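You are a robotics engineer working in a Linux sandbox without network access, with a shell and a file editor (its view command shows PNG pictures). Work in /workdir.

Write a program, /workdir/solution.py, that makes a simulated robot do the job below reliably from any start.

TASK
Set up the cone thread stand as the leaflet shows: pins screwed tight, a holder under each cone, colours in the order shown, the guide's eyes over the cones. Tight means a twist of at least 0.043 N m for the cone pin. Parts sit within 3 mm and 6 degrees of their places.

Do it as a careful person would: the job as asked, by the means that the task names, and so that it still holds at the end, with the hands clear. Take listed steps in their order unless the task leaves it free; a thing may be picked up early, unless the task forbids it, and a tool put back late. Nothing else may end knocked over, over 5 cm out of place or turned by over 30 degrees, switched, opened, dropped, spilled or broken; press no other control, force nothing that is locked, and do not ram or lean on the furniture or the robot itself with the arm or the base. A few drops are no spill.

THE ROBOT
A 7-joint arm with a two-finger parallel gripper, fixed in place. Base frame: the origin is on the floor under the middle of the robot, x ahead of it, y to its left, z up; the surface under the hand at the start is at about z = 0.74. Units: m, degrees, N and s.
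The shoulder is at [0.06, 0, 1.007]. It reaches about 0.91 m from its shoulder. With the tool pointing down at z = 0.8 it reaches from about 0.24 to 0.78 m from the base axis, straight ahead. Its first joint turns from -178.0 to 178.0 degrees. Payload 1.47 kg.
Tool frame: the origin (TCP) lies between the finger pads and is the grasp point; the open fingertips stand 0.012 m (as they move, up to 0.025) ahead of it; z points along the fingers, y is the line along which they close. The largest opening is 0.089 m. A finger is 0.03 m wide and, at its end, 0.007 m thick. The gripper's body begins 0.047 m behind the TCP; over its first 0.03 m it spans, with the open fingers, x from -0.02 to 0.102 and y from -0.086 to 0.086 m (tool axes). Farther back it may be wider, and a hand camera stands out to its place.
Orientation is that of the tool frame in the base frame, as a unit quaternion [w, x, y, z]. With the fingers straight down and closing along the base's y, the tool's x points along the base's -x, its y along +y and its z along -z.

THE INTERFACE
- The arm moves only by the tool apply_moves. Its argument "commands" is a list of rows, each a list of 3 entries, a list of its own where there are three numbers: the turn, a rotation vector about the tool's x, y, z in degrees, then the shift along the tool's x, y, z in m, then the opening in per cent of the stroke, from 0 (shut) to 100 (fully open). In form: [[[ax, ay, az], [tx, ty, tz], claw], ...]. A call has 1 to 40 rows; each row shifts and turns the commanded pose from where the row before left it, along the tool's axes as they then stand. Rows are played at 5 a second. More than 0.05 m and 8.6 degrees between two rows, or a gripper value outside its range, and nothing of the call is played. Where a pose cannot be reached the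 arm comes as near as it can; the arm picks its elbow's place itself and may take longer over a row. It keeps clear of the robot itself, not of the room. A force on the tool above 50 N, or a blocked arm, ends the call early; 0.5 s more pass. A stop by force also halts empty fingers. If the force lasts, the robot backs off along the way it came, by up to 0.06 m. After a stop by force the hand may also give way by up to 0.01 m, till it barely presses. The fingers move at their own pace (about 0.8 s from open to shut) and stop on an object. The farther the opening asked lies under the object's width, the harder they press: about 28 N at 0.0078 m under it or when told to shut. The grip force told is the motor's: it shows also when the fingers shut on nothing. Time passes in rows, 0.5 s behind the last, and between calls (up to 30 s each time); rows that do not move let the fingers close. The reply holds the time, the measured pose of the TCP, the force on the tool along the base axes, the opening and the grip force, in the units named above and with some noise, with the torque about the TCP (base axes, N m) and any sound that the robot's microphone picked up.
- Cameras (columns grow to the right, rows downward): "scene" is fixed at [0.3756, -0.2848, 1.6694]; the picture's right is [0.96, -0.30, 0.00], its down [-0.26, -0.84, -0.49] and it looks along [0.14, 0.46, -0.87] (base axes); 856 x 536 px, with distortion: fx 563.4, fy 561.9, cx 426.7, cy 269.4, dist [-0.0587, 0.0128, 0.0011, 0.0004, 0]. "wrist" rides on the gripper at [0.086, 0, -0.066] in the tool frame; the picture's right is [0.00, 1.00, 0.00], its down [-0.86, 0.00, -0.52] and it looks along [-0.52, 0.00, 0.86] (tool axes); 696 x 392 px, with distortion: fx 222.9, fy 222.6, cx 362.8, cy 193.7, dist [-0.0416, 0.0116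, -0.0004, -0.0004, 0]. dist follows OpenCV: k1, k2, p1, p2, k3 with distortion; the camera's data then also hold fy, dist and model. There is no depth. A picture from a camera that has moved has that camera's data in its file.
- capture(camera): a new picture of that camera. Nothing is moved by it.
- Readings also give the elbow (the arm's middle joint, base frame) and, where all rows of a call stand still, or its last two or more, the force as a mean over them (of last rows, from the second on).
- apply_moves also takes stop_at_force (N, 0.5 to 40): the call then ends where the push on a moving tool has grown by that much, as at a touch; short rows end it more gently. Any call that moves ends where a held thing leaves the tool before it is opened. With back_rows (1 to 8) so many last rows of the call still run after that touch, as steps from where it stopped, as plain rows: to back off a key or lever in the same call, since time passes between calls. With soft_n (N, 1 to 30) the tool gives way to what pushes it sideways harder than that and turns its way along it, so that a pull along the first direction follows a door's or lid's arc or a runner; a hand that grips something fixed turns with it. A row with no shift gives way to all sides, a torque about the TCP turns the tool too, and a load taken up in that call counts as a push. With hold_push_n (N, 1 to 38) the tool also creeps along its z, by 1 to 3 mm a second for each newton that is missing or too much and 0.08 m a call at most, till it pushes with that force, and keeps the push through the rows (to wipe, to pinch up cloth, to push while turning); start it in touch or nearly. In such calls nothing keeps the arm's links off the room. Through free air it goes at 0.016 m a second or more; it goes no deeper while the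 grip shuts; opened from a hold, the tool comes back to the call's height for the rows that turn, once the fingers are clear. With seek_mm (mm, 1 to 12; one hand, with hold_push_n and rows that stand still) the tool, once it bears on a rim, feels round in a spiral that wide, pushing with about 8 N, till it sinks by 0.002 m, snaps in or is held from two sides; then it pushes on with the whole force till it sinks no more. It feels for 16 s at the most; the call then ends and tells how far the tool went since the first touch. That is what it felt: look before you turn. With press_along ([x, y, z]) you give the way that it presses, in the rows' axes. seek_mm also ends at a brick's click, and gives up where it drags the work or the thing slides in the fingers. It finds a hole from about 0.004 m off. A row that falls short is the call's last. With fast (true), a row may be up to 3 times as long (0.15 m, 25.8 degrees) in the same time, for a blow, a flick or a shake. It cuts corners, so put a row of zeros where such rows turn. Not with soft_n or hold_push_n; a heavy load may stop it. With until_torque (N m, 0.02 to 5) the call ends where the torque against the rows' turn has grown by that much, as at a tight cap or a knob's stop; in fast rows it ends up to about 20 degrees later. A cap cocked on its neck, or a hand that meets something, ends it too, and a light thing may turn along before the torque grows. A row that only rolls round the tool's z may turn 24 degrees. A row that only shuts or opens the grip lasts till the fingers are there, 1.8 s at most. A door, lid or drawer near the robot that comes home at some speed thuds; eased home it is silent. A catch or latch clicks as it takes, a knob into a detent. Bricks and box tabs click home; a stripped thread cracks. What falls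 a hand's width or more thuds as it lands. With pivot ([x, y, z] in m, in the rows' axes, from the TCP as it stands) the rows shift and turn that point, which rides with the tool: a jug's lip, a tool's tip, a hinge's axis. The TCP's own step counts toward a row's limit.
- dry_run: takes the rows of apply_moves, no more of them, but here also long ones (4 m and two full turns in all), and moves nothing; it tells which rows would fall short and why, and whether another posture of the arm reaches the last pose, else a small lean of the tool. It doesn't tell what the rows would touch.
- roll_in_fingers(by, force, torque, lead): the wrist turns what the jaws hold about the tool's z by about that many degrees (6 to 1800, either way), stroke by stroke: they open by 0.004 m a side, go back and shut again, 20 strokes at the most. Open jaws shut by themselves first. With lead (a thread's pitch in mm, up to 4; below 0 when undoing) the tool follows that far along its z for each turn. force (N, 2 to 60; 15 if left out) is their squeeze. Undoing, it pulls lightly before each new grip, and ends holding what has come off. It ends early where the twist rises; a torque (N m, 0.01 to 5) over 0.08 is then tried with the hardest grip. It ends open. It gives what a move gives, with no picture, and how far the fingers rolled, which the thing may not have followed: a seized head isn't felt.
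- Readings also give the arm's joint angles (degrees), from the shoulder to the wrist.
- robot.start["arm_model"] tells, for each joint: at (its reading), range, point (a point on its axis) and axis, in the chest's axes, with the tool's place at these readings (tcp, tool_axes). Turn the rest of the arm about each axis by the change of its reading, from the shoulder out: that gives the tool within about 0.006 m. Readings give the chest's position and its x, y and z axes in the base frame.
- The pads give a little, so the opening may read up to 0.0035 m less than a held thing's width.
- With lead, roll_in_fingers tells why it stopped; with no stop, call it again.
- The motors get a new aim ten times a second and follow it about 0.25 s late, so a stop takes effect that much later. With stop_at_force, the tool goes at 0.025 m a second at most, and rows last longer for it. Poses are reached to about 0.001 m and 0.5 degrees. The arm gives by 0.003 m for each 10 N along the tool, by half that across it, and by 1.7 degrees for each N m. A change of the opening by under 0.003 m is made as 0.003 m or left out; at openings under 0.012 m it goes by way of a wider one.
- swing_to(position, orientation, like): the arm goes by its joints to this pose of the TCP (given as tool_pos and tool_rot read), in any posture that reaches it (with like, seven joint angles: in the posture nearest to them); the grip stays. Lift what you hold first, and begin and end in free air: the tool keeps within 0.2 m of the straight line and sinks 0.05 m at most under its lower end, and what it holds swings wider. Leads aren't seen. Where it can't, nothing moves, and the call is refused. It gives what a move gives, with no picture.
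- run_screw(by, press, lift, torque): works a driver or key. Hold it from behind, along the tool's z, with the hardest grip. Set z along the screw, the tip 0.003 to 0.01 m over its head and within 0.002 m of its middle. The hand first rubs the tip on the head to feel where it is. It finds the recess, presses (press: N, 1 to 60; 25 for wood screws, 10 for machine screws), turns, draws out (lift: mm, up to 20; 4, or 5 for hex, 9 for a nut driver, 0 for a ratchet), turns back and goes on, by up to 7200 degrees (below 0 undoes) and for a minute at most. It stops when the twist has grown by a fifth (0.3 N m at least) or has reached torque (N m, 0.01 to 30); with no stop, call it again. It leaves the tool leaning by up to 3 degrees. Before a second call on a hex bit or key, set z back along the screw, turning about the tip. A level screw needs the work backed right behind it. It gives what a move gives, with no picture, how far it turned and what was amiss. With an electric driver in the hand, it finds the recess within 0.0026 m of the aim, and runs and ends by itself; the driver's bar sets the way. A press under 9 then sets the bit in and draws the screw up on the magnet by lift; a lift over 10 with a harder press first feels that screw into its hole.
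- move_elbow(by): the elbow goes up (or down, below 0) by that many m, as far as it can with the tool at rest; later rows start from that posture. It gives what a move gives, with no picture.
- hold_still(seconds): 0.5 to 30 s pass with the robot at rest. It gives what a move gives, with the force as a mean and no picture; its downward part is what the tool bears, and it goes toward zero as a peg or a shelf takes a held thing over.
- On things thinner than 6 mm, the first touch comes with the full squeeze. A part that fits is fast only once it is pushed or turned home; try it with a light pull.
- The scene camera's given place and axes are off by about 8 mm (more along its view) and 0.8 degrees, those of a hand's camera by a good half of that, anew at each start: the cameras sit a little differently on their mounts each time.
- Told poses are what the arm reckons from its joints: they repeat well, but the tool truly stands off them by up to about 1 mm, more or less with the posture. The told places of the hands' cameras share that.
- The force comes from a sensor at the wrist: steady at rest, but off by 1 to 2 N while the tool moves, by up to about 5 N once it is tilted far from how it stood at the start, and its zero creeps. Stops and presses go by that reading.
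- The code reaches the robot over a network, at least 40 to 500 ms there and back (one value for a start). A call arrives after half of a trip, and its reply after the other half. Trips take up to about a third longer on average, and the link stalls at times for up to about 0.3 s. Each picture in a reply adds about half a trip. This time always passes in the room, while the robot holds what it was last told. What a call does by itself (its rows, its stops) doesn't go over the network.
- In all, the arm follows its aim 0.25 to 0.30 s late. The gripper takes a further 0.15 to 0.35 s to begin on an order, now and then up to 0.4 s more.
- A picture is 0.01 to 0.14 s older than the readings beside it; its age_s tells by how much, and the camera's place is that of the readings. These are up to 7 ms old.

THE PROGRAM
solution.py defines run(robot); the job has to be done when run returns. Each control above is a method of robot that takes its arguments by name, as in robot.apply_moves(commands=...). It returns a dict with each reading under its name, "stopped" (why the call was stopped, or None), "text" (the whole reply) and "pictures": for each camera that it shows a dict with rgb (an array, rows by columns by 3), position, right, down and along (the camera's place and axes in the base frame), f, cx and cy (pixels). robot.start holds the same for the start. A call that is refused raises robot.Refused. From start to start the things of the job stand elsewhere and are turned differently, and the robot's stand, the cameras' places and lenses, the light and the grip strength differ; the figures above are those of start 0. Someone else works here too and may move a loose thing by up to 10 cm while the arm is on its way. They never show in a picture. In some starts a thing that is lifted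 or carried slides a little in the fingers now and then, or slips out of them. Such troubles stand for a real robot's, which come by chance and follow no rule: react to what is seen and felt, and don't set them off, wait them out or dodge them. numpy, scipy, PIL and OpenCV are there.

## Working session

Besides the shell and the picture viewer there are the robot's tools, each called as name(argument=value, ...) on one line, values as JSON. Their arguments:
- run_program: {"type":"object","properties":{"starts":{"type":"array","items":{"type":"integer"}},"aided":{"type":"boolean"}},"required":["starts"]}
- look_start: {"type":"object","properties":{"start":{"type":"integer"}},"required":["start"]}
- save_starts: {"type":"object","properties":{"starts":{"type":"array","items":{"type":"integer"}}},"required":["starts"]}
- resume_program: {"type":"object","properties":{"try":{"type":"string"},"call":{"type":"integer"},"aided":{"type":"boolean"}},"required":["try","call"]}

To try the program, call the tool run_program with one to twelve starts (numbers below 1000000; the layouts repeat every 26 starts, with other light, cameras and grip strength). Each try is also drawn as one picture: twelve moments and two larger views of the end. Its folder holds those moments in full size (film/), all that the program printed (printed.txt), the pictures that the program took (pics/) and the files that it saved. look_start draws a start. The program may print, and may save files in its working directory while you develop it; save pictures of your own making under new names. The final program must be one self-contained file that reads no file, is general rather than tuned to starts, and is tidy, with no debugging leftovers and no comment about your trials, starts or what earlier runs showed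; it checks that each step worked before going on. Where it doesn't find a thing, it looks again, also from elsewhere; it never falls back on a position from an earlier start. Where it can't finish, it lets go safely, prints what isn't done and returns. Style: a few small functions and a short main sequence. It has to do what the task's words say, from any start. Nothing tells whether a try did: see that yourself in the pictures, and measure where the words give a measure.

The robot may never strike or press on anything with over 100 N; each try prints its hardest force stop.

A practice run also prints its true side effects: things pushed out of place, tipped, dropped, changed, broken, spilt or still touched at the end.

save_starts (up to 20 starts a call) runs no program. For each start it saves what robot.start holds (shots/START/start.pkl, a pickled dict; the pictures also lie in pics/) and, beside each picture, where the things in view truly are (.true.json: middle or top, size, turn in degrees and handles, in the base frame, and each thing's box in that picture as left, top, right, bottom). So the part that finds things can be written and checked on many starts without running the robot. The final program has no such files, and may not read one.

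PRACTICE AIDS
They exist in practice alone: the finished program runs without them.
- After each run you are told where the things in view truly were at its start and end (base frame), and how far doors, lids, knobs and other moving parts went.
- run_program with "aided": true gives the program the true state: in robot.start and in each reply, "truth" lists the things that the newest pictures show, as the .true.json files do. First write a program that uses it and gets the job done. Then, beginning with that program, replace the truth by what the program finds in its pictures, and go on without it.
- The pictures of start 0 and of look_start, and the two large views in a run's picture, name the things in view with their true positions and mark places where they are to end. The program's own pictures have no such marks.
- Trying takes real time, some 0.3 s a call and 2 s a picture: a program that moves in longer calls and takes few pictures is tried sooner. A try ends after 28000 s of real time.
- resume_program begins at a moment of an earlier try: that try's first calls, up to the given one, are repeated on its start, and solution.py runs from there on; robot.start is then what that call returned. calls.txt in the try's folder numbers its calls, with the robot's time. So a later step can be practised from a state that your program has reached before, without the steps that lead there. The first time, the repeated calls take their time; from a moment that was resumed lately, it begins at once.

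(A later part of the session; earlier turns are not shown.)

```bash
cd /workdir && ls -la . src dev && cat build.sh && cat src/p1*
```

```text
.:
total 132
drwxr-xr-x 10 agent agent  4096 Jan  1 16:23 .
drwxr-xr-x 22 root  root   4096 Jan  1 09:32 ..
drwxr-xr-x  2 agent agent  4096 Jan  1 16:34 __pycache__
-rwxr-xr-x  1 agent agent   254 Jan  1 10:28 build.sh
drwxr-xr-x  2 agent agent  4096 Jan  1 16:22 dev
-rwxr-xr-x  1 agent agent   427 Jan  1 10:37 lg.sh
-rw-r--r--  1 agent agent   618 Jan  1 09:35 mont.py
drwxr-xr-x  2 agent agent  4096 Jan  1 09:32 pics
drwxr-xr-x 46 agent agent  4096 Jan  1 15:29 runs
drwxr-xr-x 31 agent agent  4096 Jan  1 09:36 shots
-rw-r--r--  1 agent agent 68483 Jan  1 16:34 solution.py
drwxr-xr-x  2 agent agent  4096 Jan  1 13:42 src
drwxr-xr-x  3 agent agent  4096 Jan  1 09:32 start0
-rw-r--r--  1 agent agent   342 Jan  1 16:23 t1.sh
-rw-r--r--  1 agent agent   221 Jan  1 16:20 t2.sh
drwxr-xr-x  5 agent agent  4096 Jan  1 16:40 tmp

dev:
total 204
drwxr-xr-x  2 agent agent 4096 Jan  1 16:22 .
drwxr-xr-x 10 agent agent 4096 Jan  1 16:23 ..
-rw-r--r--  1 agent agent  570 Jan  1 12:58 a1.py
-rw-r--r--  1 agent agent  535 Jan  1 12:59 a2.py
-rw-r--r--  1 agent agent  303 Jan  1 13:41 a3.py
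-rw-r--r--  1 agent agent 1815 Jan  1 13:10 c1.py
-rw-r--r--  1 agent agent 1920 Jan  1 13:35 c2.py
-rw-r--r--  1 agent agent 1713 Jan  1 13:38 c3.py
-rw-r--r--  1 agent agent 1937 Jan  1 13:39 c4.py
-rw-r--r--  1 agent agent 1211 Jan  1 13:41 c5.py
-rw-r--r--  1 agent agent 2074 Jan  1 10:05 collect.py
-rw-r--r--  1 agent agent  924 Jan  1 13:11 e_peck.py
-rw-r--r--  1 agent agent  682 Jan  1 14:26 e_slip.py
-rw-r--r--  1 agent agent 2539 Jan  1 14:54 e_stat.py
-rw-r--r--  1 agent agent 3964 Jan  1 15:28 e_stat2.py
-rw-r--r--  1 agent agent  891 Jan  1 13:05 e_tight.py
-rw-r--r--  1 agent agent 1548 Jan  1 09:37 ex1.py
-rw-r--r--  1 agent agent 1739 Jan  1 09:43 ex2.py
-rw-r--r--  1 agent agent  736 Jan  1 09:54 ex3.py
-rw-r--r--  1 agent agent 3304 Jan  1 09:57 ex4.py
-rw-r--r--  1 agent agent 2296 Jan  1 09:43 ex_lib.py
-rw-r--r--  1 agent agent 2042 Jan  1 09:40 geo.py
-rw-r--r--  1 agent agent  683 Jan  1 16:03 h1.py
-rw-r--r--  1 agent agent 4527 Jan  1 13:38 hook.py
-rw-r--r--  1 agent agent  377 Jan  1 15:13 k1.py
-rw-r--r--  1 agent agent  496 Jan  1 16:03 k2.py
-rw-r--r--  1 agent agent 4017 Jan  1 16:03 lib.py
-rw-r--r--  1 agent agent 2618 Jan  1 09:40 m1.py
-rw-r--r--  1 agent agent 1662 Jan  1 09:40 m2.py
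-rw-r--r--  1 agent agent 2708 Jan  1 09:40 m3.py
-rw-r--r--  1 agent agent  735 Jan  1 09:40 m4.py
-rw-r--r--  1 agent agent 1071 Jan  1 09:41 m5.py
-rw-r--r--  1 agent agent  863 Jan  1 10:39 p1.py
-rw-r--r--  1 agent agent 1069 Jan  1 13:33 p2.py
-rw-r--r--  1 agent agent  904 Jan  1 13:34 p3.py
-rw-r--r--  1 agent agent 1488 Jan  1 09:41 r1.py
-rw-r--r--  1 agent agent 2176 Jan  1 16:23 t1.py
-rw-r--r--  1 agent agent 2206 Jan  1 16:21 t2.py
-rw-r--r--  1 agent agent  568 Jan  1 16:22 t3.py
-rw-r--r--  1 agent agent  646 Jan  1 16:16 t4.py
-rw-r--r--  1 agent agent  585 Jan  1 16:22 t5.py
-rw-r--r--  1 agent agent  436 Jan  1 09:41 truth.py
-rw-r--r--  1 agent agent  985 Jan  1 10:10 v1.py
-rw-r--r--  1 agent agent  899 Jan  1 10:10 v2.py
-rw-r--r--  1 agent agent 2521 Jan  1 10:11 v3.py
-rw-r--r--  1 agent agent 1851 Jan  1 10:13 v4.py
-rw-r--r--  1 agent agent  689 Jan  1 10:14 v5.py
-rw-r--r--  1 agent agent 1237 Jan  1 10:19 v6.py
-rw-r--r--  1 agent agent  381 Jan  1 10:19 v7.py
-rw-r--r--  1 agent agent  734 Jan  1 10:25 v8.py

src:
total 84
drwxr-xr-x  2 agent agent  4096 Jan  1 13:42 .
drwxr-xr-x 10 agent agent  4096 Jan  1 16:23 ..
-rw-r--r--  1 agent agent 11040 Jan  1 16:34 p1_shapes.py
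-rw-r--r--  1 agent agent 21927 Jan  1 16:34 p2_vision.py
-rw-r--r--  1 agent agent 10599 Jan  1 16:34 p3_arm.py
-rw-r--r--  1 agent agent 24917 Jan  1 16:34 p4_task.py
#!/bin/sh
# build.sh [extra files]: concatenates the sources (and dev extras) into solution.py
cd /workdir && cat src/p1_shapes.py src/p2_vision.py src/p3_arm.py src/p4_task.py "$@" > solution.py && python3 -m py_compile solution.py && wc -l solution.py
"""Sets up the cone thread stand in the leaflet's order: pins, holders, cones, mast, guide.

Parts are found by fitting their outlines to the hand camera's pictures, and seated by touch.
Poses are 4x4 matrices in the base frame; shapes are written in mm, all else in m and degrees.
"""
from dataclasses import dataclass, field, replace
from functools import lru_cache
from itertools import groupby, product

import cv2
import numpy as np
from numpy.linalg import inv, norm
from scipy.ndimage import maximum_filter1d
from scipy.spatial import ConvexHull, KDTree
from scipy.spatial.transform import Rotation

MM = 0.001
TABLE = 0.74
UP = np.array([0.0, 0.0, 1.0])


class Trouble(Exception):
    """A step did not work out."""


# ---------------------------------------------------------------- poses

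def frame(position=(0, 0, 0), yaw=0.0, pitch=0.0):
    pose = np.eye(4)
    pose[:3, :3] = Rotation.from_euler("ZY", [yaw, pitch], degrees=True).as_matrix()
    pose[:3, 3] = position
    return pose


def nudge(change):
    """The pose given by three shifts and a rotation vector in radians."""
    pose = np.eye(4)
    pose[:3, :3] = cv2.Rodrigues(np.array(change[3:6], float))[0]
    pose[:3, 3] = change[:3]
    return pose


def apply(pose, points):
    return np.asarray(points) @ pose[:3, :3].T + pose[:3, 3]


def shifted(pose, by):
    return frame(by) @ pose


def bearing(vector):
    return np.degrees(np.arctan2(vector[1], vector[0]))


def wrap(angle):
    return (angle + 180) % 360 - 180


def unit(vectors):
    return vectors / (norm(vectors, axis=-1, keepdims=True) + 1e-12)


def close(a, b, distance, angle):
    return norm(a[:3, 3] - b[:3, 3]) < distance and np.trace(a[:3, :3].T @ b[:3, :3]) > 1 + 2 * np.cos(np.radians(angle))


def hand(position, heading, tilt=0.0):
    """A tool pose with a level closing line: the camera lies towards heading, the fingers lean that way by tilt."""
    return frame(position, heading, -tilt) @ np.diag([1.0, -1, -1, 1])


def heading_of(tool):
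    return bearing(np.cross(UP, tool[:3, 1]))


def tilt_of(tool):
    return np.degrees(np.arctan2(tool[2, 0], -tool[2, 2]))


# ---------------------------------------------------------------- shapes

def along_edges(edges, step):
    """Points about step apart on the edges, and the index of the edge that each lies on."""
    ends = np.cumsum(norm(edges[:, 1] - edges[:, 0], axis=1))
    at = np.arange(step / 2, ends[-1], step)
    index = np.searchsorted(ends, at)
    back = (ends[index] - at)[:, None] * unit(edges[index, 1] - edges[index, 0])
    return edges[index, 1] - back, index


class Solid:
    """A convex piece of a shape. A dark one is darker than what lies round it."""

    def __init__(self, corners, dark=False):
        self.corners, self.dark = np.array(corners, float) * MM, dark
        hull = ConvexHull(self.corners)
        self.planes = hull.equations
        self.faces = np.array([(a, b) for a, near in enumerate(hull.neighbors) for b in near if a < b])
        self.edges = self.corners[[np.intersect1d(*hull.simplices[pair]) for pair in self.faces]]

    def heights(self, points):
        return points @ self.planes[:, :3].T + self.planes[:, 3]

    def gap(self, points):
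        """About how far the nearest of the points is, up to 0.05 m."""
        near = ((points > self.corners.min(0) - 0.05) & (points < self.corners.max(0) + 0.05)).all(1)
        return self.heights(points[near]).max(1).min(initial=0.05)

    def outline(self, eye, step):
        """Points on the silhouette seen from eye, with their directions along it and outwards."""
        facing = self.heights(eye)[self.faces] > 0
        edges = self.edges[facing[:, 0] != facing[:, 1]]
        points, index = along_edges(edges, min(step, np.ptp(self.corners, axis=0).max() / 4))
        return points, unit(edges[index, 1] - edges[index, 0]), unit(points - self.corners.mean(0))

    def hides(self, eye, points, margin=0.0):
        """Whether the piece, grown by margin, lies between eye and each point."""
        near, far = self.heights(eye) - margin, self.heights(points) - margin
        cut = near / (near - far + 1e-15)
        enters, leaves = np.where(far < near, cut, 0).max(1), np.where(far > near, cut, 1).min(1)
        return np.maximum(enters, 0) < np.minimum(leaves, 1)


def turned(*rings, at=(0, 0), dark=False):
    """A round solid from (height, radius) pairs."""
    angles = np.radians(np.arange(0, 360, 12))
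    return Solid([(at[0] + r * np.cos(a), at[1] + r * np.sin(a), z) for z, r in rings for a in angles], dark)


def boxy(*levels, dark=False):
    """A square-edged solid from (height, x range, y range) levels."""
    return Solid([(x, y, z) for z, xs, ys in levels for x in xs for y in ys], dark)


def block(xs, ys, zs, dark=False):
    return boxy(*[(z, xs, ys) for z in zs], dark=dark)


def disc(z, radius, at=(0, 0), dark=False):
    return turned((z, radius), (z + 0.05, radius), at=at, dark=dark)


@dataclass(eq=False)
class Kind:
    """A kind of part, with its origin under its middle."""
    name: str
    solids: list
    marks: list = field(default_factory=list)       # its upper faces and the openings in them
    width: float = 0.0                              # where the fingers take it
    grip_level: float = 0.0                         # how far down on it the fingers reach
    symmetry: int = 15                              # it is the same after a turn by this; 15 stands for round

    def __post_init__(self):
        points = np.vstack([along_edges(solid.edges, 3 * MM)[0] for solid in self.solids])
        self.cloud = points[np.unique(np.round(points / (8 * MM)), axis=0, return_index=True)[1]]
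        self.height = max(solid.corners[:, 2].max() for solid in self.solids)
        self.square = self.symmetry > 15


HOLES = [(-80, -19), (0, -19), (80, -19)]           # on the base, left to right with the socket behind
SOCKET = (0, 41)
RACK_PINS = [(-70, 0), (-25, 0), (20, 0)]
RACK_MAST = (70, 0)

BASE = Kind("base", [block((-125, 125), (-61, 61), (3.4, 18), True), block((-13.5, 13.5), (27.5, 54.5), (18, 48))],
            [disc(18, 3.3, at, True) for at in HOLES] + [block((-6.3, 6.3), (34.7, 47.3), (48, 48.05), True)],
            symmetry=360)
SLAB = Kind("base", BASE.solids[:1], symmetry=180)
RACK = Kind("rack", [block((-95, 100), (-25, 25), (0, 27.5), True)], symmetry=360)
PIN = Kind("pin", [turned((9, 5), (78.5, 5), (81.5, 3.1)), turned((0, 3), (9, 3))], [disc(81.5, 3.1)],
           width=0.010, grip_level=0.046)
HOLDER = Kind("holder", [turned((4, 20.4), (34.2, 15.2)), turned((0, 26), (4, 26))],
              [disc(34.2, 5.1, dark=True), disc(34.2, 15.2), disc(-0.1, 5.1, dark=True)], width=0.039, grip_level=0.011)
CONE = Kind("cone", [turned((5, 25), (10, 28), (86.5, 20.6), (91, 16)), turned((0, 23), (99.5, 14.8))],
            [disc(99.5, 11.9, dark=True)], width=0.0455, grip_level=0.058)
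MAST = Kind("mast", [block((-5.9, 5.9), (-5.9, 5.9), (0, 180))], [block((-5.9, 5.9), (-5.9, 5.9), (180, 180.05))],
            width=0.012, grip_level=0.145, symmetry=90)
FULL_RACK = Kind("rack", RACK.solids + [turned((25, 5), (82.5, 5), (85.5, 3.1), at=at) for at in RACK_PINS]
                 + [block((64.1, 75.9), (-5.9, 5.9), (25, 184))], symmetry=360)
GUIDE = Kind("guide", [block((-13, 13), (-13, 13), (0, 26), True), block((-80, 80), (-1.8, 1.8), (0.2, 3.8))]
             + [block((x - 1.8, x + 1.8), (-53, 0), (0.2, 3.8)) for x in (-80, 0, 80)]
             + [turned((0, 7), (4, 7), at=(x, -60)) for x in (-80, 0, 80)],
             width=0.026, grip_level=0.007, symmetry=360)
SEATS = {PIN: (15, 3), HOLDER: (18, 72), CONE: (22, 68), MAST: (18, 30), GUIDE: (178, 20)}  # foot's height, depth


@dataclass(eq=False)
class Part:
    kind: Kind
    pose: np.ndarray
    colour: str = ""
    carrier: object = None                          # the rack or the base, if the part stands in one
    seats: list = field(default_factory=list)       # its places in these
    lost: bool = False                              # whether pose is only where it was last known to be
    seen: float = 0.0                               # the share of it that was in view
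    score: float = 0.0                              # how well it matched there

    def __str__(self):
        return f"{self.colour} {self.kind.name}".strip()

    @property
    def position(self):
        return self.pose[:3, 3]

    @property
    def middle(self):
        return apply(self.pose, UP * self.kind.height / 2)

    @property
    def plumb(self):
        return self.pose[2, 2] > np.cos(np.radians(5))

    @property
    def cloud(self):
        return apply(self.pose, self.kind.cloud)


@dataclass(eq=False)
class Place:
    """Where a part may go: a pose on a carrier or on the table, the turns that are as good, and the seat's depth."""
    pose: np.ndarray
    turns: tuple = (0,)
    carrier: Part = None
    depth: float = 0.0

    @property
    def goals(self):
        return [(self.carrier.pose @ self.pose if self.carrier else self.pose) @ frame(yaw=turn) for turn in self.turns]

    @property
    def hover(self):
        """How far over the place a part is held to be looked at."""
        return self.depth + 0.018


def seat_in(carrier, at, kind):
    level, depth = SEATS[kind] if carrier.kind is BASE else (4, 23.5)
    return Place(frame(np.array([*at, level]) * MM), range(0, 360, kind.symmetry), carrier, depth * MM)


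def support(points, parts):
    """How high the table, or the base or the rack on it, is under each of the points."""
    level = np.full(points.shape[:-1], TABLE)
    for part in parts:
        if part.kind in (BASE, RACK):
            slab, local = part.kind.solids[0].corners, (points - part.position) @ part.pose[:3, :3]
            level[((local > slab.min(0)) & (local < slab.max(0)))[..., :2].all(-1)] = TABLE + slab[:, 2].max()
    return level


def finger_reach(opening):
    """How far the fingertips stand ahead of the TCP."""
    return 0.055 * np.sqrt(1 - (opening / 0.11 - 0.148) ** 2) - 0.0295


@lru_cache(maxsize=None)
def hand_solids(opening_mm):
    """The gripper and its camera in the tool frame; the camera's own pieces come last."""
    half, tip = opening_mm / 2, finger_reach(opening_mm * MM) / MM
    solids = [boxy((-47, (-20, 20), (-50, 50)), (-100, (-31, 31), (-57, 57)), (-150, (-40, 40), (-48, 48)),
                   (-250, (-42, 42), (-42, 42))), block((-57, -28), (-22, 22), (-128, -76))]
    for side in (-1, 1):
        y = side * (half + np.array([0, 7, 13, 24]))
        knuckle = side * np.array([35, 62 + 0.27 * opening_mm])
        solids += [boxy((tip, (-15, 15), y[:2]), (tip - 20, (-15, 15), y[[0, 2]]), (tip - 52, (-15, 15), y[[0, 2]])),
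                   boxy((tip - 36, (-13, 13), y[[1, 3]]), (tip - 55, (-13, 13), y[[0, 3]]),
                        (-62, (-13, 13), knuckle), (-90, (-13, 13), knuckle))]
    return solids + [boxy((-92, (72, 104), (-18, 18)), (-54, (72, 104), (-18, 18))),
                     boxy((-125, (25, 45), (-6, 6)), (-80, (72, 90), (-6, 6)))]
```

```bash
cd /workdir && cat src/p2*
```

```text
# ---------------------------------------------------------------- pictures

COLOURS = ["cream", "purple", "orange"]             # the leaflet's order
TONES = {           # ranges of lightness (the table's is 1), of red over blue, and of both over green
    "teal": [(0.22, 0.72), (-0.5, -0.08), (-0.14, 0.02)],
    "brown": [(0.25, 0.72), (0.1, 0.7), (0.02, 0.16)],
    "grey": [(0.55, 1.2), (-0.35, -0.03), (-0.04, 0.07)],
    "slate": [(0.1, 0.62), (-0.45, 0.08), (-0.05, 0.08)],
    "dark": [(0, 0.55), (-2, 2), (-2, 2)],
    "cream": [(0.45, 1.15), (0.11, 0.5), (-0.1, 0.025)],
    "purple": [(0.1, 0.7), (-0.8, -0.05), (0.25, 0.9)],
    "orange": [(0.15, 0.8), (0.85, 1.9), (0.0, 0.35)],
}


def tone_maps(rgb):
    red, green, blue = np.moveaxis(cv2.GaussianBlur(rgb, None, 0.6), 2, 0)
    light = (red + green + blue) / 3
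    traits = light, (red - blue) / (light + 0.05), ((red + blue) / 2 - green) / (light + 0.05)
    maps = {tone: np.all([(low <= trait) & (trait <= high) for trait, (low, high) in zip(traits, ranges)], axis=0)
            for tone, ranges in TONES.items()}
    maps["thread"] = np.any([maps[colour] for colour in COLOURS], axis=0)
    maps["edge"] = cv2.morphologyEx(light, cv2.MORPH_GRADIENT, np.ones((5, 5))) > 0.1
    maps["shine"] = cv2.morphologyEx(light, cv2.MORPH_TOPHAT, np.ones((9, 9))) > 0.15
    table = cv2.medianBlur(np.uint8(np.where(light > 0.7, light, 1).clip(0, 1.5) * 160), 61) / 160
    maps["odd"] = (abs(light - table) > 0.12) & ~maps["teal"] & ~maps["brown"]
    return {**maps, **{"not " + tone: ~found for tone, found in maps.items()}}


class View:
    """A picture of the hand camera; mount corrects the camera's told place."""

    def __init__(self, picture, tool, opening, mount):
        self.tool, self.opening, self.mount = tool, opening, mount
        self.told = frame(picture["position"])
        self.told[:3, :3] = Rotation.from_matrix(np.c_[picture["right"], picture["down"], picture["along"]]).as_matrix()
        self.focal, self.centre = np.array([picture["f"], picture["fy"]]), np.array([picture["cx"], picture["cy"]])
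        self.dist = picture["dist"]
        rgb = picture["rgb"].astype(np.float32)
        light = rgb.min(2)
        self.rgb = rgb / np.median(rgb[light > 0.7 * np.percentile(light, 97)], axis=0)
        self.tones = {tone: np.pad(found, 1) for tone, found in tone_maps(self.rgb).items()}

    @property
    def pose(self):
        return self.told @ self.mount

    @property
    def eye(self):
        return self.pose[:3, 3]

    def project(self, points):
        local = apply(inv(self.pose), points)
        x, y = np.moveaxis(local[..., :2] / np.maximum(local[..., 2:], 1e-3), -1, 0)
        k1, k2, p1, p2, k3 = self.dist
        r = np.minimum(x * x + y * y, 9)
        return np.stack([x * k + 2 * p1 * x * y + p2 * (r + 2 * x * x),
                         y * k + 2 * p2 * x * y + p1 * (r + 2 * y * y)], -1) * self.focal + self.centre

    def sample(self, pixels, image=None):
        image = self.rgb if image is None else image
        return cv2.remap(image, pixels.astype(np.float32), None, cv2.INTER_CUBIC, borderMode=cv2.BORDER_REPLICATE)

    def read(self, chart, points):
        """What a chart of the picture, with a border of one pixel, holds where the points lie."""
        pixels = np.clip(self.project(points) + 1.5, 0, np.array(chart.shape[::-1]) - 1).astype(int)
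        return chart[pixels[..., 1], pixels[..., 0]]

    def shares(self, tone, points, places, yaw):
        """For each place, the share of the points (mm from it, turned by yaw) that show the tone."""
        return self.read(self.tones[tone], places[:, None] + apply(frame(yaw=yaw), points) * MM).mean(1)

    def evidence(self, tone, parts):
        """A chart that is 1 where the tone shows, -1 where it doesn't, and 0 where one of the parts is."""
        chart = np.pad(np.where(self.tones[tone][1:-1, 1:-1], 1, -1), 1).astype(np.float32)
        for part in parts:
            for solid in part.kind.solids[part.kind in (BASE, RACK):] + part.kind.marks:
                hull = cv2.convexHull(np.int32(self.project(apply(part.pose, solid.corners)) + 1.5))
                cv2.polylines(cv2.fillConvexPoly(chart, hull, 0), [hull], True, 0, 5)
        return cv2.GaussianBlur(chart, None, 0.8)

    def points_on(self, pixels, heights):
        """The points at these heights that the pixels show."""
        rays = cv2.undistortPoints((pixels - self.centre) / self.focal, np.eye(3), np.array(self.dist, float))[:, 0]
        rays = np.c_[rays, np.ones(len(rays))] @ self.pose[:3, :3].T
        return self.eye + rays * ((heights - self.eye[2]) / np.minimum(rays[:, 2], -0.1))[:, None]

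    def sees(self, points, parts=(), margin=1.5 * MM):
        """Whether each point is in the picture, and hidden neither by the hand nor by the parts."""
        pixels = self.project(points)
        seen = ((pixels > 3) & (pixels < np.array(self.rgb.shape[1::-1]) - 4)).all(1)
        screens = [(self.tool, hand_solids(round(self.opening / MM))[:-2])]
        for pose, solids in screens + [(part.pose, part.kind.solids) for part in parts]:
            eye, local = apply(inv(pose), self.eye), apply(inv(pose), points)
            for solid in solids:
                seen[seen] = ~solid.hides(eye, local[seen], margin)
        return seen


# ---------------------------------------------------------------- fitting outlines

def outline(view, part, others):
    """The part's visible outline: points and directions on the part, normals in the picture, and which are dark."""
    kind, eye, found = part.kind, apply(inv(part.pose), view.eye), []
    for solid in kind.solids + kind.marks:
        points, along, outward = solid.outline(eye, 2.5 * norm(eye - solid.corners.mean(0)) / view.focal[0])
        free = np.ones(len(points), bool)
        for other in kind.solids:
            if other is not solid:
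                free &= ~other.hides(eye, points, -0.2 * MM)
        found.append(np.c_[points, along, outward, np.full(len(points), solid.dark)][free])
    found = np.vstack(found)
    found = found[view.sees(apply(part.pose, found[:, :3]), others)]
    pixels, ahead, beside = (view.project(apply(part.pose, found[:, :3] + 0.1 * MM * way))
                             for way in (0, found[:, 3:6], found[:, 6:9]))
    normals = unit((ahead - pixels)[:, ::-1] * [1, -1])
    normals *= np.sign(((beside - pixels) * normals).sum(1))[:, None]
    return found[:, :3], pixels, normals, found[:, 9] > 0


def match_edges(view, part, others, reach):
    """For each visible outline point, the clearest edge within reach pixels across it, and its contrast."""
    points, pixels, normals, dark = outline(view, part, others)
    if not len(points):
        return points, pixels, normals, np.zeros(0), dark
    steps = np.arange(-reach - 1, reach + 1.1, 0.5)
    profile = view.sample(pixels[:, None] + steps[:, None] * normals[:, None])
    rise = (profile[:, 2:] - profile[:, :-2]) / np.sqrt(0.1 + profile.mean((1, 2), keepdims=True))
    slope = np.where(dark[:, None], rise.mean(2), norm(rise, axis=2) / np.sqrt(3))
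    before, at, after = slope[:, :-2], slope[:, 1:-1], slope[:, 2:]
    peaks = np.where((at >= before) & (at > after), at, 0)
    best = np.arange(len(points)), (peaks / (1 + (steps[2:-2] / reach) ** 2)).argmax(1)
    offset = steps[2:-2][best[1]] + np.clip(0.25 * (before - after) / (before - 2 * at + after - 1e-9), -0.3, 0.3)[best]
    return points, pixels + offset[:, None] * normals, normals, peaks[best], dark


def misfit(view, pose, edges):
    points, pixels, normals = edges[:3]
    return ((view.project(apply(pose, points)) - pixels) * normals).sum(1)


def agreement(view, part, others=()):
    """The share of the part's visible outline that lies on an edge running its way."""
    _, pixels, normals, contrast, dark = edges = match_edges(view, part, others, 3)
    if not len(pixels):
        return 0.0
    ways = np.stack([normals, -normals, normals[:, ::-1] * [1, -1], normals[:, ::-1] * [-1, 1]], 1)
    tones = view.sample(pixels[:, None] + 0.7 * ways)
    across, along = norm(tones[:, ::2] - tones[:, 1::2], axis=2).T
    on_edge = (abs(misfit(view, part.pose, edges)) < 1.2) & (contrast > 0.03) & (along < 0.45 * across)
    shares = [on_edge[group].sum() / (group.sum() + 2) for group in (dark, ~dark) if group.sum() > 3]
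    return np.prod(shares) ** (1 / len(shares)) if shares else 0.0


def adjust(place, spread, views, parts, others=(), reaches=(8, 5, 3, 2, 2)):
    """Finds the numbers, expected within spread of zero, for which place(numbers) lays the parts on their edges."""
    numbers, spread = np.zeros(len(spread)), np.array(spread)
    for reach in reaches:
        place(numbers * spread)
        matches = [(view, part, match_edges(view, part, [p for p in (*parts, *others) if p is not part], reach))
                   for view in views for part in parts]
        trust = np.minimum(np.concatenate([edges[3] for *_, edges in matches]) / 0.08, 1) ** 2

        def misfits(trial):
            place(trial * spread)
            return np.concatenate([misfit(view, part.pose, edges) for view, part, edges in matches])

        now = misfits(numbers)
        slopes = np.transpose([(misfits(numbers + 0.01 * way) - now) / 0.01 for way in np.eye(len(spread))])
        step = np.zeros(len(spread))
        for tolerance in np.geomspace(reach, reach / 5, 6):
            weighted = slopes.T * trust / (1 + ((now + slopes @ step) / tolerance) ** 2)
            step = -np.linalg.solve(weighted @ slopes + np.eye(len(spread)), weighted @ now + numbers)
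        numbers += step
    place(numbers * spread)
    return numbers * spread


def refine(views, part, spread, others=(), axes=None, **options):
    """The part, moved onto its edges by shifts and turns about axes of the size of spread (mm and degrees)."""
    part, start = replace(part), part.pose
    axes = frame(part.position) if axes is None else axes

    def place(change):
        part.pose = axes @ nudge(change) @ inv(axes) @ start

    adjust(place, np.r_[np.multiply(spread[:3], MM), np.radians(spread[3:])], views, [part], others, **options)
    return part


# ---------------------------------------------------------------- finding parts

def ring(radius, z, count=12):
    return [(radius * np.cos(a), radius * np.sin(a), z) for a in np.arange(count) * 2 * np.pi / count]


def border(x, y, z):
    return [(u * x, v * y, z) for u in (-1, -0.5, 0, 0.5, 1) for v in (-1, 0, 1) if max(abs(u), abs(v)) == 1]


CLEAR = 0.38                                        # the agreement above which a part counts as seen
WIRES = [(x, y, 3) for x in (-80, 0, 80) for y in (-60, -35)] + [(x, 0, 3) for x in (-75, -45, 45, 75)]
LOOKS = {           # steps of place (mm) and yaw; then tones, the points that should show them, and what share must
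    "base": (6, 6, [("teal", [(0, 0, 18), (30, 0, 18), (-30, 0, 18)], 0.6), ("teal", border(115, 51, 18), 0.7),
                  ("not teal", border(140, 77, 10), 0.7)]),
    "rack": (5, 6, [("brown", border(45, 16, 25), 0.5), ("brown", border(86, 16, 25), 0.6),
                       ("not brown", border(112, 45, 12), 0.7), ("not dark", border(112, 45, 12), 0.5)]),
    "holder": (2.5, 360, [("dark", [(0, 0, 34)], 1), ("grey", ring(10.5, 34), 0.8), ("dark", ring(2, 34, 4), 0.5)]),
    "cone": (3, 360, [("thread", ring(23, 14, 6), 0.3), ("not thread", ring(7, 99), 0.7), ("edge", ring(12, 99), 0.7),
                    ("dark", ring(6, 99), 0), ("thread", ring(23, 14), 0.3), ("not thread", ring(45, 10), 0.4)]),
    "guide": (3, 3, [("slate", ring(8, 26, 6), 0.8), ("not dark", ring(36, 10), 0.6), ("edge", WIRES, 0.7),
                   ("not edge", [(x, y, 0) for x in (-40, 40) for y in (-30, -60, 25)], 0.5)]),
}


def guesses(view, kind):
    """Poses on the table, likeliest first, at which the picture has the kind's tones."""
    step, turn, probes = LOOKS[kind.name]
    side = np.arange(-0.5, 0.5, step * MM)
    places = np.stack(np.meshgrid(side + view.eye[0], side + view.eye[1], TABLE), -1).reshape(-1, 3)
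    places = places[view.shares(*probes[0][:2], places, 0) >= probes[0][2]]
    found = []
    for yaw in range(0, 360, turn):
        left, score = places, np.zeros(len(places))
        for tone, points, needed in probes[1:]:
            share = view.shares(tone, points, left, yaw)
            left, score = left[share >= needed], (score + share)[share >= needed]
        found += [(-s, *place, yaw) for s, place in zip(score, left)]
    found = np.array(sorted(found)).reshape(-1, 5)
    poses = []
    while len(found) and len(poses) < 8:
        near = (norm(found[:, 1:3] - found[0, 1:3], axis=1) < 0.02) & (abs(wrap(found[:, 4] - found[0, 4])) < 30)
        best = found[near & (found[:, 0] == found[0, 0])]
        poses.append(frame(best[:, 1:4].mean(0), found[0, 4] + wrap(best[:, 4] - found[0, 4]).mean()))
        found = found[~near]
    return poses


def sighted(view, part, others=(), slack=5):
    """The part as it stands in the picture within about slack mm of where it was thought to be, and how clearly."""
    part = refine([view], part, (slack, slack, 0, 0, 0, 0.8 * slack * part.kind.square), others)
    part.seen = view.sees(part.cloud, others).mean()
    part.score = agreement(view, part, others)
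    return part


def locate(kind, views, others=()):
    """The parts of this kind that stand on the table, the clearest first."""
    found = [sighted(view, Part(kind, pose), slack=8) for view in views for pose in guesses(view, kind)]
    found = sorted((part for part in found if part.score > CLEAR), key=lambda part: -part.score * part.seen)
    backed = []
    for part in distinct(found, 0.008, 8)[:10]:
        again = [sighted(view, part, others) for view in views]
        backing = [(other.score - CLEAR) * other.seen for other in again]
        best = again[np.argmax(backing)]
        best.score = max(backing) + sum(backing)
        if kind is CONE:
            best.colour = max(COLOURS, key=lambda tone: sum(
                view.shares(tone, ring(23, 14) + ring(20, 50), best.position[None], 0) for view in views))
        backed += [best] * int(best.score > 0.05)
    return distinct(sorted(backed, key=lambda part: -part.score), 0.04, 180)


def distinct(parts, apart, turn):
    """The parts without those that lie within apart (m) and turn (degrees) of an earlier one."""
    kept = []
    for part in parts:
        if all(norm(part.middle - other.middle) > apart or (part.kind.square and not close(part.pose, other.pose, 1, turn))
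               for other in kept):
            kept.append(part)
    return kept


def spine(*heights):
    return [(0, 0, z) for z in heights]


def flanks(*rings):
    return [(0, side * radius, z) for z, radius in rings for side in (-1, 1)]


def taper(foot, top, count, out=0):
    """Points on both flanks from one (height, radius) to another, moved out by so many mm."""
    return flanks(*np.linspace(foot, top, count) + [0, out])


SURE, FAINT = 0.45, 0.28                            # the scores above which a lost part is, or may be, found
EYES = [(x + dx, y - 60, 2) for x in (-80, 0, 80) for dx, y, _ in ring(5, 0, 3)]
BODIES = {          # tones, the points that show them while the part's x faces the camera, and their weight
    PIN: [("shine", spine(*range(12, 80, 6)), 1), ("not shine", taper((20, 8), (70, 8), 3) + spine(4, 86), 0.5),
          ("edge", spine(0, 3), 0.2), ("not edge", spine(-8, 90), 0.2)],
    MAST: [("odd", spine(*range(5, 180, 14)), 0.6), ("edge", taper((5, 7), (175, 7), 8), 0.6),
           ("not edge", taper((15, 17), (165, 17), 4), 0.4), ("not odd", spine(-7, -14, 187, 194), 0.3)],
    HOLDER: [("grey", ring(22, 2, 6) + ring(12, 31, 6), 0.8),
             ("edge", taper((2, 26), (3, 26), 1) + taper((15, 18.5), (33, 15.4), 3), 0.5),
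             ("not grey", taper((2, 32), (34, 21), 3) + ring(22, -8, 4) + ring(12, 42, 4), 0.6), ("dark", spine(0, 34), 0.3)],
    CONE: [("{}", taper((14, 28), (82, 21), 4, -5) + spine(14, 48), 1.1),
           ("not {}", taper((14, 28), (82, 21), 4, 4) + ring(24, -2, 4) + ring(16, 100, 4), 0.8)],
    GUIDE: [("slate", ring(9, 6, 6) + ring(9, 21, 6), 0.5), ("not slate", ring(28, 13, 6), 0.3), ("edge", WIRES + EYES, 0.6),
            ("not edge", [(x, y, 2) for x in (-100, -40, 40, 100) for y in (-30, -60, 25)], 0.5)],
}


def tumbles(part, views, others, doubt):
    """The part at rest in the poses, likeliest first, in which it has its tones in all the pictures."""
    kind, random, count = part.kind, np.random.default_rng(0), 20000
    charts = [[view.evidence(tone.format(part.colour), others) for tone, *_ in BODIES[kind]] for view in views]
    middle = UP * kind.height / 2
    probes, rim = [np.array(points) * MM - middle for _, points, _ in BODIES[kind]], random.choice(kind.cloud, 60) - middle

    def settled(places, turns):
        points = places[:, None] + rim @ turns.inv().as_matrix()
        return places + UP * (support(points, others) - points[..., 2]).max(1)[:, None]

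    def merits(places, turns):
        total, axes = -doubt(places) - 2 * (places[:, 2] - support(places, others)), turns.inv().as_matrix()
        for view, shown in zip(views, charts):
            if kind is not GUIDE:
                axes[:, 1] = unit(np.cross(axes[:, 2], view.eye - places))
                axes[:, 0] = np.cross(axes[:, 1], axes[:, 2])
            for chart, points, (*_, weight) in zip(shown, probes, BODIES[kind]):
                total += weight / len(views) * view.read(chart, places[:, None] + points @ axes).mean(1)
        return total

    places = np.vstack([view.points_on(random.choice(np.argwhere(shown[0].T > 0.5 * shown[0].max()) - 1.0, count),
                                       TABLE + 0.15 * random.random(count) ** 2) for view, shown in zip(views, charts)])
    odds = np.exp(4 * np.mean([view.read(shown[0], places) for view, shown in zip(views, charts)], 0) - 8 * doubt(places))
    turns = Rotation.from_euler("ZYZ", random.normal(0, [9, 0.1, 9], (count, 3))
                                + random.integers(0, 3, (count, 1)) * [0, np.pi / 2, 0])
    places = settled(random.choice(places, count, p=odds / odds.sum()) - turns.apply(random.choice(probes[0], count)), turns)
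    scores = merits(places, turns)
    for kept, spread in ((2000, 8), (1000, 6), (500, 5), (300, 4), (200, 3), (200, 2), (200, 1)):
        best = np.argsort(-scores)[:kept]
        places, turns, scores = places[best], turns[best], scores[best]
        for _ in range(8):
            jolts = random.normal(0, spread * MM, (2, kept, 3))
            turned_to = Rotation.from_rotvec(jolts[1] / abs(probes[0]).max()) * turns
            moved_to = settled(places + jolts[0], turned_to)
            gains = (merits(moved_to, turned_to) - scores).clip(0)
            places[gains > 0], turns[gains > 0], scores = moved_to[gains > 0], turned_to[gains > 0], scores + gains
    changes = np.c_[places - turns.apply(middle), turns.as_rotvec()]
    return [replace(part, pose=nudge(changes[index]), score=scores[index]) for index in np.argsort(-scores)]


def attitudes(rough):
    """The poses from which to fit a part whose tones give its place well, but less so how it is turned."""
    kind, middle = rough.kind, frame(rough.middle)
    if kind in (HOLDER, CONE):
        turns = [(0, 0), (0, 180)] + [(yaw, 100) for yaw in range(0, 360, 45)]
        return [rough.pose] + [middle @ frame((0, 0, 0), *turn) @ frame(-UP * kind.height / 2) for turn in turns]
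    return [rough.pose @ frame(yaw=turn) for turn in {PIN: (), MAST: (0, 30, 60), GUIDE: (0,)}[kind]]


def locate_fallen(part, views, others, doubt):
    """The lost part in its likeliest pose, however it lies or stands, with a score that doubt(places) lowers."""
    kind, roughs = part.kind, distinct(tumbles(part, views, others, doubt), 0.02, 20)[:3]
    found = [replace(rough, score=0.4 * rough.score) for rough in roughs if kind is PIN]    # its outline is faint
    below = frame([*part.position[:2], support(part.position[None], others)[0]], bearing(part.pose[:3, 0]))
    for pose in [below] + [seat.goals[0] for seat in part.seats] + [pose for rough in roughs for pose in attitudes(rough)]:
        fit = replace(part, pose=pose)
        fit = refine(views, fit, (6, 6, 6, 8, 8, 8), others, frame(fit.middle))
        shares = np.array([view.sees(fit.cloud, others).mean() for view in views])
        fit.score = shares @ [agreement(view, fit, others) for view in views] / max(shares.sum(), 1.5)
        fit.score -= 0.2 * doubt(fit.middle[None])[0] + 20 * max(0.0, TABLE - 0.003 - fit.cloud[:, 2].min())
        found.append(fit)
    return squared(max(found, key=lambda fit: fit.score), part.position)


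def squared(part, foot):
    """The part, plumb or flat where it nearly is; a shaft is rolled so that its y is level, its foot nearest to foot."""
    kind, axis = part.kind, part.pose[:3, 2]
    if kind is MAST and axis @ (part.middle - foot + 0.1 * UP) < 0:
        axis = -axis
    lean = np.degrees(np.arccos(np.clip(axis[2], -1, 1)))
    if lean < 5:
        turn = frame(yaw=bearing(part.pose[:3, 0]))
    elif kind is GUIDE:
        return part
    else:
        turn = frame((0, 0, 0), bearing(axis), 90 if kind is PIN and abs(lean - 90) < 8 else lean)
    return replace(part, pose=frame(part.middle) @ turn @ frame(-UP * kind.height / 2))


def calibrate(views, base, others, reaches):
    """The correction of the camera's told place with which the base lies on its edges in all pictures."""
    start, mount = base.pose, views[-1].mount

    def place(change):
        base.pose = start @ nudge([*change[6:8], 0, 0, 0, change[8]])
        for view in views:
            view.mount = mount @ nudge(change)

    adjust(place, [6 * MM] * 3 + [0.015] * 3 + [15 * MM, 15 * MM, 0.03], views, [base], others, reaches)
    return views[-1].mount
```

```bash
cd /workdir && cat src/p3*
```

```text
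# ---------------------------------------------------------------- reach and clearance

SHOULDER = np.array([0.06, 0.0, 1.007])
UPPER_ARM, FOREARM, WRIST_OFFSET, HAND_LENGTH = 0.2977, 0.3512, 0.076, 0.247
FOREARM_KINK = np.radians(12.75)
STROKE = 0.089
PAD = 0.010                                         # from the fingertips to the middle of the grip
PITCH = 0.001                                       # of the pins' thread
CLUTTER = 0.08                                      # how high other things may stand round the parts
CRUISE = TABLE + 0.13                               # the empty hand stays above the standing cones


def azimuth(position):
    return bearing(position - SHOULDER)


def posture(tool):
    """For the arm with its elbow up: spare reach, elbow, wrist and the last joint's turn in degrees."""
    axis = tool[:3, 2]
    neck = tool[:3, 3] - HAND_LENGTH * axis
    forearm = inward = SHOULDER - neck
    for _ in range(4):
        side = unit(forearm - (forearm @ axis) * axis)
        side *= np.sign(side @ inward)
        wrist = neck + WRIST_OFFSET * side
        span, line = norm(wrist - SHOULDER), unit(wrist - SHOULDER)
        above = unit(UP - line[2] * line)
        bend = np.arccos(min(1.0, (FOREARM ** 2 + span ** 2 - UPPER_ARM ** 2) / (2 * FOREARM * span)))
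        forearm = np.cos(bend + FOREARM_KINK) * line - np.sin(bend + FOREARM_KINK) * above
    elbow = wrist - FOREARM * (np.cos(bend) * line - np.sin(bend) * above)
    return UPPER_ARM + FOREARM - span, elbow, wrist, bearing(-side @ tool[:3, :2])


def spare_reach(tool):
    spare, _, wrist, roll = posture(tool)
    return min(spare, norm((wrist - SHOULDER)[:2]) - 0.15) if abs(roll) < 155 else -1.0


def within_reach(tool):
    """The pose, drawn towards the robot as far as is needed."""
    inward = unit((SHOULDER - tool[:3, 3]) * [1, 1, 0])
    for _ in range(8):
        tool = shifted(tool, inward * max(0.0, 0.015 - posture(tool)[0]))
    return tool


def link_gap(points, a, b):
    share = np.clip((points - a) @ (b - a) / norm(b - a) ** 2, 0, 1)
    return norm(points - a - share[:, None] * (b - a), axis=1).min()


def corners(tool, solids):
    return apply(tool, np.vstack([solid.corners for solid in solids]))


def lowest_point(tool, opening, load=None):
    lowest = corners(tool, hand_solids(round(opening / MM)))[:, 2].min()
    return min(lowest, apply(tool, load.cloud)[:, 2].min()) if load else lowest


def arc(start, goal, step):
    """Poses a step apart from start to goal: round the shoulder, little tilted and within the last joint's range."""
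    def polar(tool):
        around = azimuth(tool[:3, 3])
        return np.array([around, norm(tool[:2, 3] - SHOULDER[:2]), tool[2, 3],
                         wrap(heading_of(tool) - around), tilt_of(tool)])

    keys, poses = np.array([polar(start)] * 2 + [polar(goal)] * 2), [start]
    if abs(keys[1, 3] - keys[2, 3]) > 20:
        keys[1:3, 4] = keys[1:3, 4].clip(-15, 30)
    for a, b in zip(keys, keys[1:]):
        change = b - a
        length = norm([np.radians(change[0]) * max(a[1], b[1]), change[1], change[2]])
        count = int(max(length / step, np.hypot(change[0] + change[3], change[4]) / 7.5) + 0.95)
        for around, radius, z, turn, tilt in np.linspace(a, b, count + 1)[1:]:
            poses.append(hand([*(SHOULDER[:2] + radius * frame(yaw=around)[:2, 0]), z], around + turn, tilt))
    return poses


class Room:
    """What the arm keeps off: the parts, and whatever may stand beyond the table that is known to be bare."""

    def __init__(self, parts, bare):
        self.parts, self.bounds, self.strains = parts, ConvexHull(bare).equations, {}
        self.cloud = np.vstack([np.zeros((1, 3))] + [part.cloud for part in parts])

    def beyond(self, points):
        return (points[:, :2] @ self.bounds[:, :2].T + self.bounds[:, 2]).max(1)

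    def headroom(self, points):
        return (points[:, 2] - support(points, self.parts) - (2 * self.beyond(points) - 0.06).clip(0, CLUTTER)).min()

    def clearance(self, tool, opening, load=None, above=0.0):
        """The least gap from hand, arm and load (a part posed in the tool frame) to what stands higher than above."""
        _, elbow, wrist, _ = posture(tool)
        neck, solids = tool[:3, 3] - HAND_LENGTH * tool[:3, 2], hand_solids(round(opening / MM))
        gaps = [self.headroom(corners(tool, solids[:2] + solids[-2:])), self.headroom(wrist[None]) - 0.055]
        cloud = self.cloud[(self.cloud[:, 2] > above) & (norm(self.cloud - tool[:3, 3], axis=1) < 0.45)]
        if len(cloud):
            gaps += [link_gap(cloud, neck, wrist) - 0.06, link_gap(cloud, wrist, elbow) - 0.075]
        bodies = [(tool, solid) for solid in solids]
        if load:
            gaps.append(self.headroom(apply(tool, load.cloud)))
            bodies += [(tool @ load.pose, solid) for solid in load.kind.solids]
        return min(gaps + [solid.gap(apply(inv(pose), cloud)) for pose, solid in bodies])

    def strain(self, tool, rise, opening):
        """How awkward it is to come straight down to the pose from rise above it; infinite where it can't be done."""
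        key = *np.round(tool[:3].ravel(), 3), rise, opening
        if key not in self.strains:
            spare, gap = min(spare_reach(tool), spare_reach(shifted(tool, UP * rise))), 0.04
            points = corners(tool, hand_solids(round(opening / MM)))
            free = spare > 0.004 and (points[:, 2] - support(points, self.parts)).min() > 0.001
            for height in (0, 0.025, 0.05, 0.08, 0.12):
                pose = shifted(tool, UP * height)
                if free and gap > 0.003:
                    pose = pose if height < rise else within_reach(pose)
                    gap = min(gap, self.clearance(pose, opening, above=points[:, 2].min()))
            cost = 0.012 / spare + 0.02 / gap + (posture(tool)[3] / 150) ** 2
            self.strains[key] = cost if free and gap > 0.003 else np.inf
        return self.strains[key]

    def route(self, start, goal, opening, load=None):
        """A way from start to goal: over the parts for the empty hand, low and round them with a load."""
        floor, gap, step = (TABLE + 0.03, 0.02, 0.025) if load else (CRUISE, 0.03, 0.04)

        def lifted(pose):
            rise = floor - lowest_point(pose, opening, load)
            pose = shifted(pose, UP * (rise if load else max(rise, 0.0)))
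            while pose[2, 3] < TABLE + 0.4 and self.clearance(within_reach(pose), opening, load) < gap:
                pose = shifted(pose, UP * 0.015)
            return pose

        def risk(way):
            places = np.array([pose[:3, 3] for pose in way])
            length = norm(np.diff(places[:, :2], axis=0), axis=1).sum()
            return (places[:, 2] + 2 * (self.beyond(places) + 0.04).clip(0)).mean() + 0.1 * length

        straight = arc(start, goal, step)
        places = np.array([pose[:3, 3] for pose in straight])
        shares = norm((places - places[0])[:, :2], axis=1) / (norm((places[-1] - places[0])[:2]) + 1e-9)
        asides = np.sin(np.pi * shares)[:, None] * np.cross(UP, places[-1] - places[0])
        way = min(([lifted(shifted(pose, bulge * aside)) for pose, aside in zip(straight, asides)]
                   for bulge in ((0, -0.15, 0.15, -0.3, 0.3) if load else (0,))), key=risk)
        heights = maximum_filter1d([pose[2, 3] for pose in way], 3)
        return [within_reach(shifted(pose, UP * (height - pose[2, 3]))) for pose, height in zip(way, heights)] + [goal]


# ---------------------------------------------------------------- the arm

class Arm:
    """The robot, moved by absolute poses."""

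    def __init__(self, robot):
        self.robot, self.state, self.claw = robot, robot.start, 100.0

    @property
    def tool(self):
        pose = frame(self.state["tool_pos"])
        pose[:3, :3] = Rotation.from_quat(np.roll(self.state["tool_rot"], -1)).as_matrix()
        return pose

    @property
    def opening(self):
        return self.state["grip_width"]

    def still(self, count=1):
        return [[[0, 0, 0], [0, 0, 0], self.claw]] * count

    def play(self, rows, **options):
        """Plays the rows; returns why they were stopped, if so."""
        for first in range(0, len(rows), 40):
            self.state = self.robot.apply_moves(commands=rows[first:first + 40], **options)
            if self.state["stopped"]:
                return self.state["stopped"]
        return None

    def follow(self, poses, step=0.045, **options):
        """Goes through the poses and comes to rest; returns why it was stopped, if so."""
        rows, aim = [], self.tool
        for pose in poses:
            turn = Rotation.from_matrix(aim[:3, :3].T @ pose[:3, :3]).as_rotvec()
            shift = pose[:3, 3] - aim[:3, 3]
            count = int(max(norm(shift) / step, np.degrees(norm(turn)) / 8.4)) + 1
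            for _ in range(count):
                change = np.r_[shift @ aim[:3, :3], turn] / count
                rows.append([np.degrees(change[3:]).tolist(), change[:3].tolist(), self.claw])
                aim = aim @ nudge(change)
        return self.play(rows + self.still(2), **options)

    def wind(self, angle, tilt):
        """Turns clockwise about the plumb line through the pads, following the pins' thread."""
        count = int(np.ceil(abs(angle) / (8 if tilt else 20)))
        down, pads = -UP @ hand((0, 0, 0), 0, tilt)[:3, :3], UP * (finger_reach(PIN.width) - PAD)
        turn = np.round(down * angle / count, 6)
        shift = pads - Rotation.from_rotvec(turn, degrees=True).apply(pads) + turn / 360 * PITCH
        self.play([[turn.tolist(), shift.tolist(), self.claw]] * count + self.still(2))

    def twist(self, about):
        """The torque against a clockwise turn about the plumb line through a point."""
        return self.state["moment"][2] - np.cross(about - self.tool[:3, 3], self.state["ft_force"])[2]

    def grip(self, opening):
        self.claw = 100 * opening / STROKE
        self.play(self.still())

    def raise_elbow(self):
        if norm(self.state["elbow"] - posture(self.tool)[1]) > 0.04:
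            self.state = self.robot.move_elbow(by=0.1)

    def swing(self, tool):
        """Goes to the pose by the joints, into the posture with the elbow up."""
        around = azimuth(tool[:3, 3])
        like = [around, 10, 0, 100, 0, 75, -wrap(heading_of(tool) - around)]
        turn = np.roll(Rotation.from_matrix(tool[:3, :3]).as_quat(), 1)
        self.state = self.robot.swing_to(position=tool[:3, 3].tolist(), orientation=turn.tolist(), like=like)
        self.play(self.still(2))
```

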